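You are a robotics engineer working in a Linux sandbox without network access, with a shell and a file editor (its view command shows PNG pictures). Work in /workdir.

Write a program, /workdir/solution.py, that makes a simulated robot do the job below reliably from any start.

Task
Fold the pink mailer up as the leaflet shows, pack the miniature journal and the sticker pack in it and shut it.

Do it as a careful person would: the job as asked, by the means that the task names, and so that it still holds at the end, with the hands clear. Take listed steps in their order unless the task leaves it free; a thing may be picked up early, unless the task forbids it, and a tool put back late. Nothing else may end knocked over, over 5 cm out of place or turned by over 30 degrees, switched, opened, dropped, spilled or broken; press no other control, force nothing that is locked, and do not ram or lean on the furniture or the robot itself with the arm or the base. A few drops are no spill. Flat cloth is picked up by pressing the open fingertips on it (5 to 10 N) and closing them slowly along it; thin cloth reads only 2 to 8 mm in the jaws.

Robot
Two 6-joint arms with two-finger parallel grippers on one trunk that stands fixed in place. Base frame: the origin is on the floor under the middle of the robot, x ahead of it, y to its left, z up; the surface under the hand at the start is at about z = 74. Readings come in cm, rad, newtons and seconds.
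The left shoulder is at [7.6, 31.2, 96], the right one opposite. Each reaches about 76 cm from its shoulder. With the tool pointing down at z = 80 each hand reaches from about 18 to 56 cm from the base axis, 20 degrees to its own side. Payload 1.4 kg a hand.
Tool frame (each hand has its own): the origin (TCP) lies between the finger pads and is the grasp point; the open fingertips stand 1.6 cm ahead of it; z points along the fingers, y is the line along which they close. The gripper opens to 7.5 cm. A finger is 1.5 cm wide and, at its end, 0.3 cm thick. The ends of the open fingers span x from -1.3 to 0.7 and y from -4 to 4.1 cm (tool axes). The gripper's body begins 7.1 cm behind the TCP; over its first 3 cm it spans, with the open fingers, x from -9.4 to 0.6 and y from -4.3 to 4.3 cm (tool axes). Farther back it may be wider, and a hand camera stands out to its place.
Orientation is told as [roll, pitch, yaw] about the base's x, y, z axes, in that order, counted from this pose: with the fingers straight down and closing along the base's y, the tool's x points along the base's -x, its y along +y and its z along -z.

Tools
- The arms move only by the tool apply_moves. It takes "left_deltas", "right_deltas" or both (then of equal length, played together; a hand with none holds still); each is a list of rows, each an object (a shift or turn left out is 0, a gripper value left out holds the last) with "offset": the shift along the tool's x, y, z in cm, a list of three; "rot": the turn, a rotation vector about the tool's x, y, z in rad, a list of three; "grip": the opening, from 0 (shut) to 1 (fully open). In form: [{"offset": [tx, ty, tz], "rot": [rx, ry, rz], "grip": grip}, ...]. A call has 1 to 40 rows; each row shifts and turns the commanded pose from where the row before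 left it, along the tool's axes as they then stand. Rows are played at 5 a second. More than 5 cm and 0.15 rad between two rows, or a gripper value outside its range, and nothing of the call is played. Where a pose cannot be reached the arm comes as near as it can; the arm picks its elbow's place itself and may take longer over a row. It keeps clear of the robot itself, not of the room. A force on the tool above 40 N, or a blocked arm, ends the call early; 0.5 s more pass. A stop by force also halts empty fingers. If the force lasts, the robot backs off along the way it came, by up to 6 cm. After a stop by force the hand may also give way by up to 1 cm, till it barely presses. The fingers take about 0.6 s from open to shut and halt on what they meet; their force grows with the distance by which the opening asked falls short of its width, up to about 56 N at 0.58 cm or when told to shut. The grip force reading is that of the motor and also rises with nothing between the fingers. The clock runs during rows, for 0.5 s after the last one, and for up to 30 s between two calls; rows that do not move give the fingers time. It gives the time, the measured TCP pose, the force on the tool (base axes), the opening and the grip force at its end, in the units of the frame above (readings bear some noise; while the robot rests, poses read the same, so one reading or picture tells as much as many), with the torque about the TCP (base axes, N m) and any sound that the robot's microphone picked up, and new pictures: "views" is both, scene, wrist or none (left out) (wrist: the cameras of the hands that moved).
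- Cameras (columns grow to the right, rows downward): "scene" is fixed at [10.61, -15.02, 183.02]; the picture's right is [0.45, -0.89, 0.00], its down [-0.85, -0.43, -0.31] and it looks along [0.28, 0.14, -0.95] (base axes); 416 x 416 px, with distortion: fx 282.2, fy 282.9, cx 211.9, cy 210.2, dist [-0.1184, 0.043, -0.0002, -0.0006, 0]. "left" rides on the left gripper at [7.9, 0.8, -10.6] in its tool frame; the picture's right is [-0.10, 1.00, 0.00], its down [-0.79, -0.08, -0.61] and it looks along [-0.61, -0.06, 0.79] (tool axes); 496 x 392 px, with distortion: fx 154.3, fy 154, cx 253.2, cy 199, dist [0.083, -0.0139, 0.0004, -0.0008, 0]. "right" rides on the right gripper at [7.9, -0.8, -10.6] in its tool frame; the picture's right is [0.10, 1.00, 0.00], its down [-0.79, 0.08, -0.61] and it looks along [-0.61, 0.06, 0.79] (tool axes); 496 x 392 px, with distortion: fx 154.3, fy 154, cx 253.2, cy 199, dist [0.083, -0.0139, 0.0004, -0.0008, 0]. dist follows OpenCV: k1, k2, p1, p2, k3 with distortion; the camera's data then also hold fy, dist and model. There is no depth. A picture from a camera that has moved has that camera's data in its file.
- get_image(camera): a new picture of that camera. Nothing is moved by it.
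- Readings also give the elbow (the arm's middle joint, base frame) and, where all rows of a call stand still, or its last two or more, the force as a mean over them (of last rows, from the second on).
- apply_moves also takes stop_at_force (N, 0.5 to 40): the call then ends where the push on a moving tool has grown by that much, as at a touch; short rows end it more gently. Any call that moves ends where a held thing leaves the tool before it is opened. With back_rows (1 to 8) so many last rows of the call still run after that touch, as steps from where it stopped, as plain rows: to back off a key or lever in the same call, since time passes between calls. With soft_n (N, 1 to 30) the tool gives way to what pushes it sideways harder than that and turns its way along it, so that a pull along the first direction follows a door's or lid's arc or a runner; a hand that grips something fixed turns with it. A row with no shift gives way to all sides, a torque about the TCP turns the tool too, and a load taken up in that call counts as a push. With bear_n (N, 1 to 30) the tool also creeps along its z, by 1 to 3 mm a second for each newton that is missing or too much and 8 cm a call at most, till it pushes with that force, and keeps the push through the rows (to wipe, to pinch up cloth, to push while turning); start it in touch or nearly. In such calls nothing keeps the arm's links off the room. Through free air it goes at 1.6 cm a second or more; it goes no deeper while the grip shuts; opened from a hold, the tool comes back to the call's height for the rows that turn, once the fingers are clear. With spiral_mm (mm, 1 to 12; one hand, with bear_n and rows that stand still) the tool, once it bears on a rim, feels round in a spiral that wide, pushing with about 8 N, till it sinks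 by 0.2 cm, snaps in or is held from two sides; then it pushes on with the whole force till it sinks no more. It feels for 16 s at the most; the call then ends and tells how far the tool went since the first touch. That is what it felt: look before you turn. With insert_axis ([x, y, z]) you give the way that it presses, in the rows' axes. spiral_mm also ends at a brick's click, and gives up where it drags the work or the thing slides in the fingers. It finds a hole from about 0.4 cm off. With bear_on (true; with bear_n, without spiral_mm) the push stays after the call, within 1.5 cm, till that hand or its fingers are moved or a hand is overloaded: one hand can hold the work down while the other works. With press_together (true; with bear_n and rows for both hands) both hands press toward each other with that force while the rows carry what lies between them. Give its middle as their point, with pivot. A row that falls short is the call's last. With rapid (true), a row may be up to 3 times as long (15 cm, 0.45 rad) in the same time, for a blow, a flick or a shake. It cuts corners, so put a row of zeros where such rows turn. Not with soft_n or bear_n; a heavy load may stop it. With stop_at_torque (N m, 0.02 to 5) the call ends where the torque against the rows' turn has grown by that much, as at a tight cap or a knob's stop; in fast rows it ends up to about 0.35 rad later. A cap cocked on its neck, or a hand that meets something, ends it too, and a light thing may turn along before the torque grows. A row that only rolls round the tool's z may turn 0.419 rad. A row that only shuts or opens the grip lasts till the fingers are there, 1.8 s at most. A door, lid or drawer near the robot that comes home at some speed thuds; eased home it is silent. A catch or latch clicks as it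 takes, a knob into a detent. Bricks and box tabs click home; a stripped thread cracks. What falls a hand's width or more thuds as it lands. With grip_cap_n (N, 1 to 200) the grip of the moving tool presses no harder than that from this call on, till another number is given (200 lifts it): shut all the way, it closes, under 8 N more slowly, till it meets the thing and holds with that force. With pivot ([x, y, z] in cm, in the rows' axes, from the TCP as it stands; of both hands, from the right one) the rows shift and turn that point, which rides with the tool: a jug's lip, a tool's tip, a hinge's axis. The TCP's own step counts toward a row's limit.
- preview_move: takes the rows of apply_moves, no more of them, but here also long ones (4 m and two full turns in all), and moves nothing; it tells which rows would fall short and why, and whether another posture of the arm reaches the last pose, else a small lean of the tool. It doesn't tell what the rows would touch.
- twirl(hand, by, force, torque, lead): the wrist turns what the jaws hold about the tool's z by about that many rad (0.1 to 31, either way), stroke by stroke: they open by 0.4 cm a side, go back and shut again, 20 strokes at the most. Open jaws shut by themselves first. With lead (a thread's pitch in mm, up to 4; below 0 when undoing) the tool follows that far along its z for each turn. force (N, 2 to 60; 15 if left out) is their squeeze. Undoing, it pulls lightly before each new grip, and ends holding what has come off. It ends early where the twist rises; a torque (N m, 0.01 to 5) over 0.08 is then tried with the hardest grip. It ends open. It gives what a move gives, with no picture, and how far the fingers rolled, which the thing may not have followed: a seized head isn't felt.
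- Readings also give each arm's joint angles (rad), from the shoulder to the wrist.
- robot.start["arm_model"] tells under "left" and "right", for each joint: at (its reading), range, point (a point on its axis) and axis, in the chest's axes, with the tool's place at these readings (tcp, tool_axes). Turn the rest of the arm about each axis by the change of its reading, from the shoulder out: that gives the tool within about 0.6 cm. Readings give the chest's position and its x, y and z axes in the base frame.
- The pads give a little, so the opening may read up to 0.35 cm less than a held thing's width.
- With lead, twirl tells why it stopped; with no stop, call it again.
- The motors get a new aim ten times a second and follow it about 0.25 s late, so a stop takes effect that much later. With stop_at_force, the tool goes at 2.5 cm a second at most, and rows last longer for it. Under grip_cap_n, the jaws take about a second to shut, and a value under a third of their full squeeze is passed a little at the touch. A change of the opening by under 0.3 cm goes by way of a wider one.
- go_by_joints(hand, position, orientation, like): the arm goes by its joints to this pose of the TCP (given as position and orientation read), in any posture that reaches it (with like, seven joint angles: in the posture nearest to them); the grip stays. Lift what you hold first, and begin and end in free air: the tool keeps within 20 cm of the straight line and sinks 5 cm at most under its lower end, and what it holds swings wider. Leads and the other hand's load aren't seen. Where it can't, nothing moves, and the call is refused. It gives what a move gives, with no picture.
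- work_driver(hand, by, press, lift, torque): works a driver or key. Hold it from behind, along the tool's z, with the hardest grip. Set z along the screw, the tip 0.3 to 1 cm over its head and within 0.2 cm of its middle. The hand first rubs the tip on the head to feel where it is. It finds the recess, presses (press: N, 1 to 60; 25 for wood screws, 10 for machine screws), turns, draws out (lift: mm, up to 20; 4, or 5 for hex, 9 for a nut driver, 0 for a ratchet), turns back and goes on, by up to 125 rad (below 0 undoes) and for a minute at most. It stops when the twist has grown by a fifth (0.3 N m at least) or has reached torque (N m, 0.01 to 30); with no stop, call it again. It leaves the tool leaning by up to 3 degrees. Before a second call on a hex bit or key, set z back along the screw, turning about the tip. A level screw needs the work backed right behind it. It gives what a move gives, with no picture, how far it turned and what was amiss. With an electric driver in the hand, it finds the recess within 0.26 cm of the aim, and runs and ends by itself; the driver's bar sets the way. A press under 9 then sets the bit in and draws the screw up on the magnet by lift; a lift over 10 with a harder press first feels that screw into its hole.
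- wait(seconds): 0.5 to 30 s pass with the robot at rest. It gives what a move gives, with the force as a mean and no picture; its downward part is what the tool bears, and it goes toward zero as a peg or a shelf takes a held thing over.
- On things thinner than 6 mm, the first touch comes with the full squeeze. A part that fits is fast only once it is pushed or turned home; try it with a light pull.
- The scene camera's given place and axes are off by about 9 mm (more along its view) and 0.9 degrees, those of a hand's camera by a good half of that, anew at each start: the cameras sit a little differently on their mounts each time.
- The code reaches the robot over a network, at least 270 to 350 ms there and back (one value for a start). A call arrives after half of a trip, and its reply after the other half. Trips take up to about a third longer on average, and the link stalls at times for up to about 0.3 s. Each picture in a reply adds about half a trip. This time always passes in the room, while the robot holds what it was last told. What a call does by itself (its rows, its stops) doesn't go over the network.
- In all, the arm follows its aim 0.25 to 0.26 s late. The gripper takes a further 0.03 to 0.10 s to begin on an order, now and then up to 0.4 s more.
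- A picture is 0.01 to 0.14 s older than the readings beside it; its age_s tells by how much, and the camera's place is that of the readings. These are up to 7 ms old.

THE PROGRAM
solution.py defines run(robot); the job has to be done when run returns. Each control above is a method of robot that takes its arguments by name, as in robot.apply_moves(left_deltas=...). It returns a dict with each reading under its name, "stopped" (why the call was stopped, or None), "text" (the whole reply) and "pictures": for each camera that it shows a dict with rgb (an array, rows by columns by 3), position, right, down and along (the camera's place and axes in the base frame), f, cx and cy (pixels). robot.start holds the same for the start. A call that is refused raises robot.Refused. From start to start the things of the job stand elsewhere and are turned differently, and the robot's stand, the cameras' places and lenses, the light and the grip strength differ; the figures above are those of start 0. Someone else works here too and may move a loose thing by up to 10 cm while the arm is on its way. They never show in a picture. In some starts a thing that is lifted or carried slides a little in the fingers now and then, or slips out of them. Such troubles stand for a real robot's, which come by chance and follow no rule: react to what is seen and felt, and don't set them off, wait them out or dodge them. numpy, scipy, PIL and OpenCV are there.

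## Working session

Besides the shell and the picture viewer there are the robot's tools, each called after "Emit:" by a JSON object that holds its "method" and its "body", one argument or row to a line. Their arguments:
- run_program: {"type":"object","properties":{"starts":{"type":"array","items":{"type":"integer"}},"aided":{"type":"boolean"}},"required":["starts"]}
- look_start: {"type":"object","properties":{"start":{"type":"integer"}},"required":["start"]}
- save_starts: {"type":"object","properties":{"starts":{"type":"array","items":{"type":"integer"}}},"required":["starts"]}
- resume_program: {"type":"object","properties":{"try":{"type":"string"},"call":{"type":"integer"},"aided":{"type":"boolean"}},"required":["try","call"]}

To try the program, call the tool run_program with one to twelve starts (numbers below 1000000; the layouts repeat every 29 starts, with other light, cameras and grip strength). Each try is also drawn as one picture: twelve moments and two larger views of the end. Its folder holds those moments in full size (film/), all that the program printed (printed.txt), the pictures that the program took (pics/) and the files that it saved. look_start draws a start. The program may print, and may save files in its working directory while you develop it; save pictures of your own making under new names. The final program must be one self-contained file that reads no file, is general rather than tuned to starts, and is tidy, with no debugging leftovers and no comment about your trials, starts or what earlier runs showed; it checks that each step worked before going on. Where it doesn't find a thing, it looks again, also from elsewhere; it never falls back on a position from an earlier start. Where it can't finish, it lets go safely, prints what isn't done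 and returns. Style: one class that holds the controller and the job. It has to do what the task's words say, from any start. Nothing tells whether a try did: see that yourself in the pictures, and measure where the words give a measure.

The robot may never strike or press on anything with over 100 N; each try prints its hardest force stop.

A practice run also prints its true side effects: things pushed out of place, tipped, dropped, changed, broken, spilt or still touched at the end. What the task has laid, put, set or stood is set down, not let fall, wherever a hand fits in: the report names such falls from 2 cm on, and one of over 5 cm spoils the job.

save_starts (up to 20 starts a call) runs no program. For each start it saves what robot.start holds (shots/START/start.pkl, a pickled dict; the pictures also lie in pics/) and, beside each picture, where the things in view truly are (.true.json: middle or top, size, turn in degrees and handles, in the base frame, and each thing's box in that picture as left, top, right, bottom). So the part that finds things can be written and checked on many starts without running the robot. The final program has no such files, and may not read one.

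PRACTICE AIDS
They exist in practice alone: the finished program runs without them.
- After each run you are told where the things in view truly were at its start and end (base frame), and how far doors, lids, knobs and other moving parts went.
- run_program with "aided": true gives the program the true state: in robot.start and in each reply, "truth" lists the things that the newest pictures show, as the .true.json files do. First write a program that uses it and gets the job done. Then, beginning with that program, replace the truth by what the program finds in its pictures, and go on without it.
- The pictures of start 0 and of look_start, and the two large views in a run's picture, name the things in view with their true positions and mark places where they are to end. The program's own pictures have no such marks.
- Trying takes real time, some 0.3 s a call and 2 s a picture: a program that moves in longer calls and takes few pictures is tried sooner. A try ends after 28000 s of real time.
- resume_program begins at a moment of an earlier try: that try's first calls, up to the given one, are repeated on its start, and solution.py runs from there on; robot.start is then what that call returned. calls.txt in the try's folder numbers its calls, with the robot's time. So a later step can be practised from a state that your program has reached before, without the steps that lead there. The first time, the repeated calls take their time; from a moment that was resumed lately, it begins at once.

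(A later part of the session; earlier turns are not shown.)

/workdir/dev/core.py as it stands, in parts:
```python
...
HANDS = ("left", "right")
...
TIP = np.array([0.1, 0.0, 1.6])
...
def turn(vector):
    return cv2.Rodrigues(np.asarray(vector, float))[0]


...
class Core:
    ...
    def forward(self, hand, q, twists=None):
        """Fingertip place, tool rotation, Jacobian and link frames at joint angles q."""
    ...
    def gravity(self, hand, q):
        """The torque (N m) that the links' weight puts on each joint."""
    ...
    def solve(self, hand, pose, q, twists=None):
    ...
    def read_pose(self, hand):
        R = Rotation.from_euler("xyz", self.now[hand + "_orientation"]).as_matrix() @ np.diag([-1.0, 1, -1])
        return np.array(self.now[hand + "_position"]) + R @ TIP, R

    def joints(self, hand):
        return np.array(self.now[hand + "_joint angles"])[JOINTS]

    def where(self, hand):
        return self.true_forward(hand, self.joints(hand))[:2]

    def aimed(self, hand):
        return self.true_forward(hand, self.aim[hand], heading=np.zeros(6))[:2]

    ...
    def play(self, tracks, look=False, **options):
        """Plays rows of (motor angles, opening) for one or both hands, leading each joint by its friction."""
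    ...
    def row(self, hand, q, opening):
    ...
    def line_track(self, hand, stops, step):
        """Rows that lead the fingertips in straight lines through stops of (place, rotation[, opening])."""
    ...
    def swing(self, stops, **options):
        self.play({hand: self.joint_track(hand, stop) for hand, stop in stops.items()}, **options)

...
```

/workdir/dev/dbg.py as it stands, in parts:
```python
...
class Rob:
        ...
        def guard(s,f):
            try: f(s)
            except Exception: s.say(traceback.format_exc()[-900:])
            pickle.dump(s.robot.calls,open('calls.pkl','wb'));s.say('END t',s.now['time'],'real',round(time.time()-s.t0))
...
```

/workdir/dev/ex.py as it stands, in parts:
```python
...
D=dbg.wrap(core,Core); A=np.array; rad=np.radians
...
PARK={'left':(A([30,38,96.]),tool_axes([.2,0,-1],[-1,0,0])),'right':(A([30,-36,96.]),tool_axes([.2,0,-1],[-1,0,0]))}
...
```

View /workdir/view/a.png

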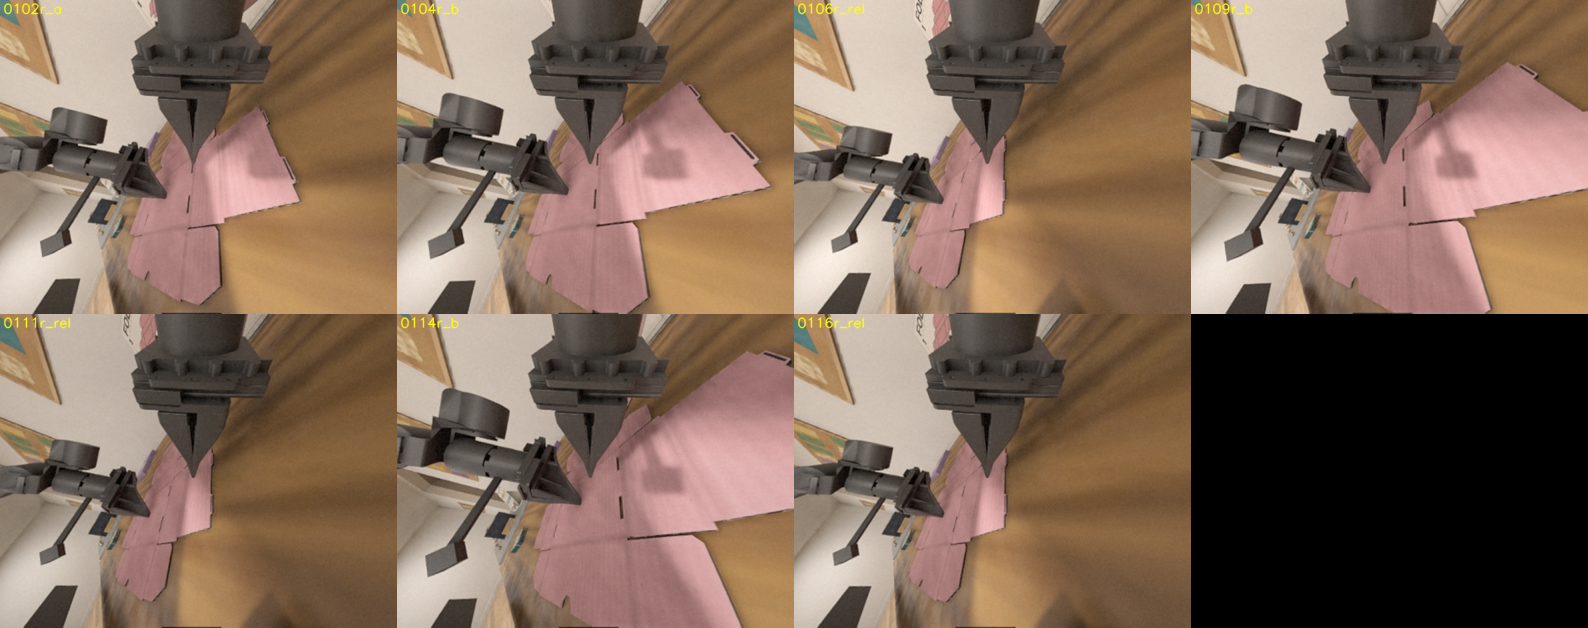

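```bash
cd /workdir; cat > solution.py <<'E'
import sys; sys.path.insert(0,'/workdir/dev')
from ex import *
import pickle
def exp(s):
    rng=np.random.default_rng(0);log=[]
    s.swing(PARK)
    for k in range(130):
        T={}
        for h,sg in (('left',1),('right',-1)):
            while True:
                if k%5==0:
                    p=A([rng.uniform(28,54),sg*rng.uniform(16,30),rng.uniform(79,88)])
                    if h=='right': p[0]=min(p[0],46)
                    R=turn([rng.uniform(-.7,.1)*sg,rng.uniform(-.9,.2),0])@turn([0,0,rng.uniform(-1,1)])@np.diag([-1.,1,-1])
                else:
                    p,R=s.aimed(h);p=p+rng.normal(size=3)*rng.choice([.5,1.5,3]);R=R@turn(rng.normal(size=3)*rng.choice([0,0,.1]))
                if p[2]<78.5 or p[1]*sg<15: continue
                try: T[h]=s.line_track(h,[(p,R,0)],2.5 if k%5==0 else [.3,1][k//5%2]);break
                except Trouble: pass
        n=max(map(len,T.values()));T={h:[(s.aim[h],0)]*(n-len(t))+t for h,t in T.items()}
        seq={h:[] for h in HANDS};row=s.row
        def r2(h,q,o):
            r=row(h,q,o);seq[h].append(s.solve(h,s.sent[h],q));return r
        s.row=r2;a0=dict(s.aim);s.play(T);del s.row
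        e={h:dict(seq=A(seq[h]),q=s.solve(h,s.read_pose(h),s.joints(h)),aim=s.aim[h],d=s.aim[h]-a0[h],hd=s.heading[h].copy(),g=s.gravity(h,s.aim[h]),F=np.r_[s.now[h+'_contact_force'],s.now[h+'_torque']],J=s.forward(h,s.aim[h])[2],R=s.aimed(h)[1]) for h in HANDS}
        if k%4==0:
            s.now=s.robot.wait(seconds=1)
            for h in HANDS: e[h]['q2']=s.solve(h,s.read_pose(h),s.joints(h))
        log.append(e)
    pickle.dump(log,open('servo.pkl','wb'))
def run(robot): D(robot).guard(exp)
E
```

```text
(no output)
```

Emit:
{"method": "run_program", "body": {
  "starts": [12],
  "aided": true
}}

```text
start 12: the program ran to its end; ended at 409 s after 152 calls; force stops 0; side effects: none; picture: runs/011_start12/film.png
truly, at the start (base frame, cm): pink mailer middle [40.7, 9.8, 74.1], turned -76.0 degrees; miniature journal middle [52.6, 38.5, 74.9], turned 105.0 degrees; pink mailer inside top [41.1, 9.8, 74.3], turned -76.0 degrees; sticker pack middle [46.0, -18.4, 74.8], turned 0.0 degrees; pink mailer right front ear middle [35.1, -4.1, 74.1], turned to -0.0 degrees (shut 90.0, open 0.0); pink mailer front wall middle [32.1, 7.7, 74.1], turned to 0.0 degrees (shut 90.0, open 0.0); pink mailer right outer wall middle [43.7, -2.7, 74.1], turned to -0.0 degrees (shut 90.0, open 0.0); pink mailer right wall top middle [44.5, -5.9, 74.1], turned to 0.0 degrees (shut 90.0, open 0.0); pink mailer right inner wall middle [45.2, -9.0, 74.1], turned to 0.0 degrees (shut 90.0, open 0.0); pink mailer left front ear middle [29.3, 19.5, 74.1], turned to -0.0 degrees (shut 90.0, open 0.0); pink mailer right back ear middle [52.0, 0.0, 74.1], turned to 0.0 degrees (shut 90.0, open 0.0); pink mailer back wall middle [49.3, 11.8, 74.1], turned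 to -0.0 degrees (shut 90.0, open 0.0); pink mailer left outer wall middle [37.7, 22.2, 74.1], turned to -0.0 degrees (shut 90.0, open 0.0); pink mailer left wall top middle [36.9, 25.4, 74.1], turned to 0.0 degrees (shut 90.0, open 0.0); pink mailer left inner wall middle [36.1, 28.5, 74.1], turned to 0.0 degrees (shut 90.0, open 0.0); pink mailer left back ear middle [46.3, 23.6, 74.1], turned to 0.0 degrees (shut 90.0, open 0.0)
truly, at the end (base frame, cm): pink mailer middle [40.7, 9.8, 74.1], turned -76.0 degrees; miniature journal middle [52.6, 38.5, 74.9], turned 105.0 degrees; pink mailer inside top [41.1, 9.8, 74.3], turned -76.0 degrees; sticker pack middle [46.0, -18.4, 74.8], turned 0.0 degrees; pink mailer left front ear middle [29.3, 19.5, 74.1], turned to -0.0 degrees (shut 90.0, open 0.0); pink mailer left outer wall middle [37.7, 22.2, 74.1], turned to -0.0 degrees (shut 90.0, open 0.0); pink mailer left wall top middle [36.9, 25.4, 74.1], turned to 0.0 degrees (shut 90.0, open 0.0); pink mailer front wall middle [32.1, 7.7, 74.1], turned to 0.0 degrees (shut 90.0, open 0.0); pink mailer left inner wall middle [36.1, 28.5, 74.1], turned to 0.0 degrees (shut 90.0, open 0.0); pink mailer left back ear middle [46.3, 23.6, 74.1], turned to 0.0 degrees (shut 90.0, open 0.0); pink mailer right inner wall middle [45.2, -9.0, 74.1], turned to 0.0 degrees (shut 90.0, open 0.0); pink mailer back wall middle [49.3, 11.8, 74.1], turned to -0.0 degrees (shut 90.0, open 0.0); pink mailer right wall top middle [44.5, -5.9, 74.1], turned to 0.0 degrees (shut 90.0, open 0.0); pink mailer right front ear middle [35.1, -4.1, 74.1], turned to -0.0 degrees (shut 90.0, open 0.0); pink mailer right outer wall middle [43.7, -2.7, 74.1], turned to -0.0 degrees (shut 90.0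, open 0.0); pink mailer left lid wing middle [55.3, 24.5, 74.1], turned to 0.0 degrees (shut 90.0, open 0.0)
truly, parts that move: pink mailer right front ear turns from 90 (shut) to 0 (open) degrees: -0 at the start, -0 to -0 on the way, -0 at the end; pink mailer front wall turns from 90 (shut) to 0 (open) degrees: 0 at the start, 0 to 0 on the way, 0 at the end; pink mailer right outer wall turns from 90 (shut) to 0 (open) degrees: -0 at the start, -0 to -0 on the way, -0 at the end; pink mailer right wall top turns from 90 (shut) to 0 (open) degrees: 0 at the start, 0 to 0 on the way, 0 at the end; pink mailer right inner wall turns from 90 (shut) to 0 (open) degrees: 0 at the start, 0 to 0 on the way, 0 at the end; pink mailer left front ear turns from 90 (shut) to 0 (open) degrees: -0 at the start, -0 to -0 on the way, -0 at the end; pink mailer right back ear turns from 90 (shut) to 0 (open) degrees: 0 at the start, 0 to 0 on the way, 0 at the end; pink mailer back wall turns from 90 (shut) to 0 (open) degrees: -0 at the start, -0 to -0 on the way, -0 at the end
```

```bash
cd /workdir; dev/L | tail -3; cat > dev/an2.py <<'E'
import pickle,numpy as np,cv2
np.set_printoptions(precision=2,suppress=True,linewidth=200)
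L=pickle.load(open('runs/011_start12/servo.pkl','rb'))
im=np.full((4*200,6*260,3),255,np.uint8)
for hi,h in enumerate(('left','right')):
    g=lambda k:np.array([l[h][k] for l in L]);E=(np.array([l[h]['seq'][-1] for l in L])-g('q'))*1000;H=g('hd');G=g('g');Dq=g('d')
    V=np.array([l[h]['seq'][-1]-l[h]['seq'][max(-2,-len(l[h]['seq']))] for l in L])
    print(h,'creep',np.std([l[h]['q2']-l[h]['q'] for l in L if 'q2' in l[h]],0)*1000,'tip err',np.sqrt(np.mean([(l[h]['J'][:3]@(l[h]['q']-l[h]['aim']))**2 for l in L],0)))
    Rs=[]
    for j in range(6):
        X=np.c_[H[:,j],H[:,j]*abs(G[:,j]),G[:,j],np.ones(len(H))];c=np.linalg.solve(X.T@X+np.diag([0,.1,.1,.1]),X.T@E[:,j]);Rs.append(E[:,j]-X@c);print(j,c,'res',Rs[-1].std().round(2),'g',G[:,j].mean().round(2),G[:,j].std().round(2))
        for k,x in enumerate((np.arcsinh(Dq[:,j]/.01)*25,(G[:,j]-G[:,j].mean())/(G[:,j].std()+1e-6)*45)):
            o=np.array([130+260*j,100+200*(2*hi+k)]);cv2.line(im,o-[120,0],o+[120,0],(0,0,0));cv2.line(im,o-[0,90],o+[0,90],(0,0,0))
            for a,b,v in zip(x,E[:,j],V[:,j]): cv2.circle(im,(o+[a,-b*2.2]).astype(int),2,(0,0,255) if abs(v)>.02 else (255,0,0) if abs(v)<.006 else (0,160,0),-1)
    print('tip after',np.sqrt(np.mean([(l[h]['J'][:3]@r/1000)**2 for l,r in zip(L,np.array(Rs).T)],0)))
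cv2.imwrite('view/a.png',im)
E
python3 dev/an2.py
```

```text
Refused: row 1 steps farther than a row can; nothing moved
[151] END t 408.6 real 226Traceback (most recent call last):
  File "/workdir/dev/an2.py", line 3, in <module>
    L=pickle.load(open('runs/011_start12/servo.pkl','rb'))
                  ~~~~^^^^^^^^^^^^^^^^^^^^^^^^^^^^^^^^^^^
FileNotFoundError: [Errno 2] No such file or directory: 'runs/011_start12/servo.pkl'
```

View /workdir/view/a.png

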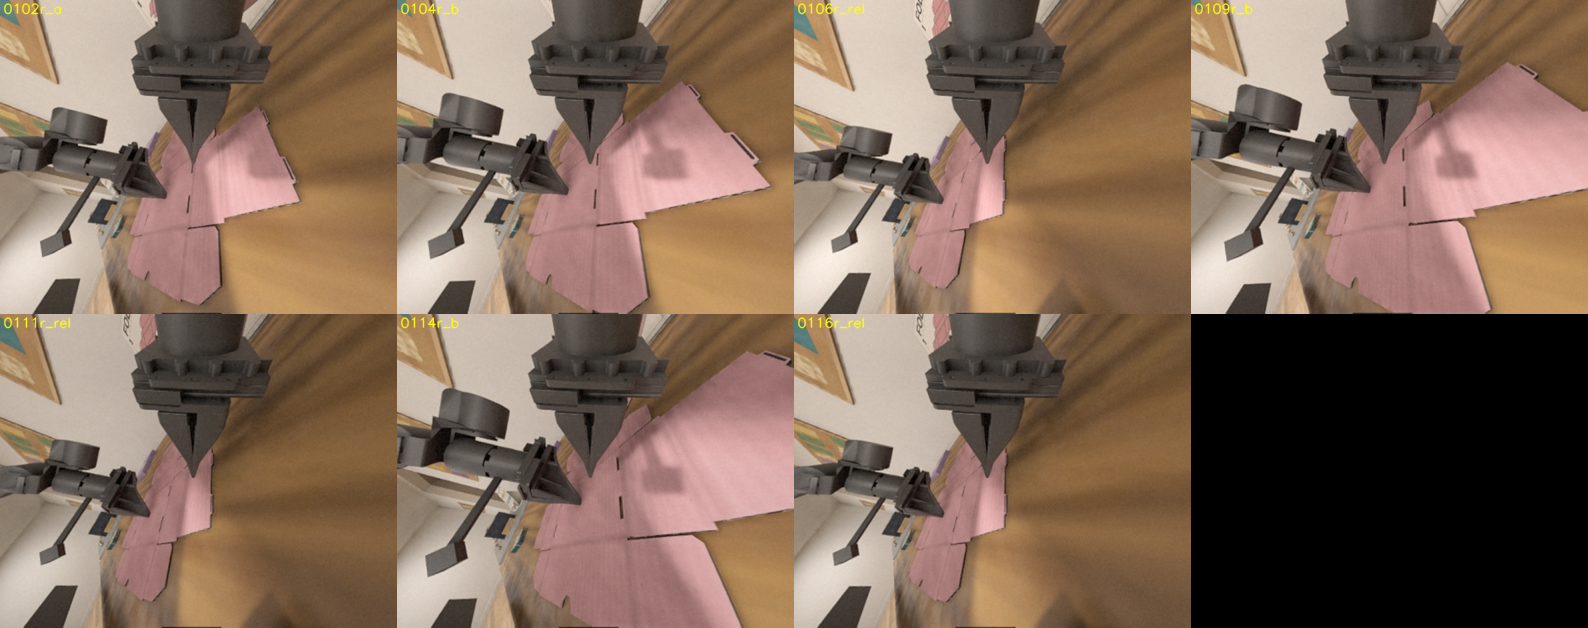

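```bash
cd /workdir; cat > dev/rebuild.py <<'E'
import sys; sys.path.insert(0,'dev')
from ex import *
import pickle,types
def rebuild(run,start):
    st=pickle.load(open(f'shots/{start}/start.pkl','rb'));s=Core(types.SimpleNamespace(start=st));log=[]
    C=pickle.load(open(f'runs/{run}/calls.pkl','rb'));cmd={h:s.read_pose(h) for h in HANDS};qc={h:s.joints(h) for h in HANDS};qp=dict(qc);hd={h:np.zeros(6) for h in HANDS}
    for name,k,r in C:
        s.now=r;e={}
        for h in HANDS:
            q=s.solve(h,s.read_pose(h),s.joints(h)) if h+'_position' in r else None
            if name=='wait' and h in log[-1]: log[-1][h]['q2']=q
            if h+'_deltas' not in k: continue
            seq=[]
            for row in k[h+'_deltas']:
                p,R=cmd[h];R1=R@turn(row['rot']);cmd[h]=(p-R@TIP+R@row['offset']+R1@TIP,R1);qc[h]=s.solve(h,cmd[h],qc[h]);seq.append(qc[h])
            d=q-qp[h];hd[h]=np.where(abs(d)>.003,np.sign(qc[h]-q),hd[h]);qp[h]=q
            e[h]=dict(seq=A(seq),q=q,aim=q,d=d,hd=hd[h].copy(),g=s.gravity(h,q),F=np.r_[r[h+'_contact_force'],r[h+'_torque']],J=s.forward(h,q)[2],R=s.forward(h,q)[1])
        if e: log.append(e)
    pickle.dump(log,open(f'runs/{run}/servo.pkl','wb'))
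rebuild('011_start12',12)
E
python3 dev/rebuild.py; python3 dev/an2.py
```

```text
left creep [0.74 1.38 1.83 8.58 4.03 7.61] tip err [0. 0. 0.]
0 [13.44  0.    0.   -4.98] res 24.53 g 0.0 0.0
1 [ 20.26   1.35  -0.12 -10.01] res 36.31 g 7.46 2.78
2 [-24.21  10.06  -9.34  36.49] res 21.51 g 4.46 0.64
3 [ 49.88  -7.68 -16.85  29.88] res 72.92 g 0.61 0.38
4 [10.05 66.89  9.26  4.64] res 23.62 g 0.14 0.12
5 [20.07  0.07  0.27 -1.35] res 14.93 g -0.0 0.0
tip after [0.75 1.11 0.99]
right creep [ 1.64  2.27  2.51 12.47  7.06  7.96] tip err [0. 0. 0.]
0 [18.91  0.    0.    9.27] res 43.16 g 0.0 0.0
1 [73.65 -5.25 -2.65 14.49] res 42.78 g 7.15 2.68
2 [106.72 -17.36 -17.05  98.18] res 50.08 g 4.66 0.46
3 [ 30.17  28.04 -31.31 -18.71] res 89.69 g 0.62 0.43
4 [31.79 -9.45 -9.11 16.91] res 63.93 g 0.08 0.16
5 [30.69  1.36 -1.23 12.23] res 47.55 g -0.0 0.0
tip after [1.02 0.72 1.  ]
```

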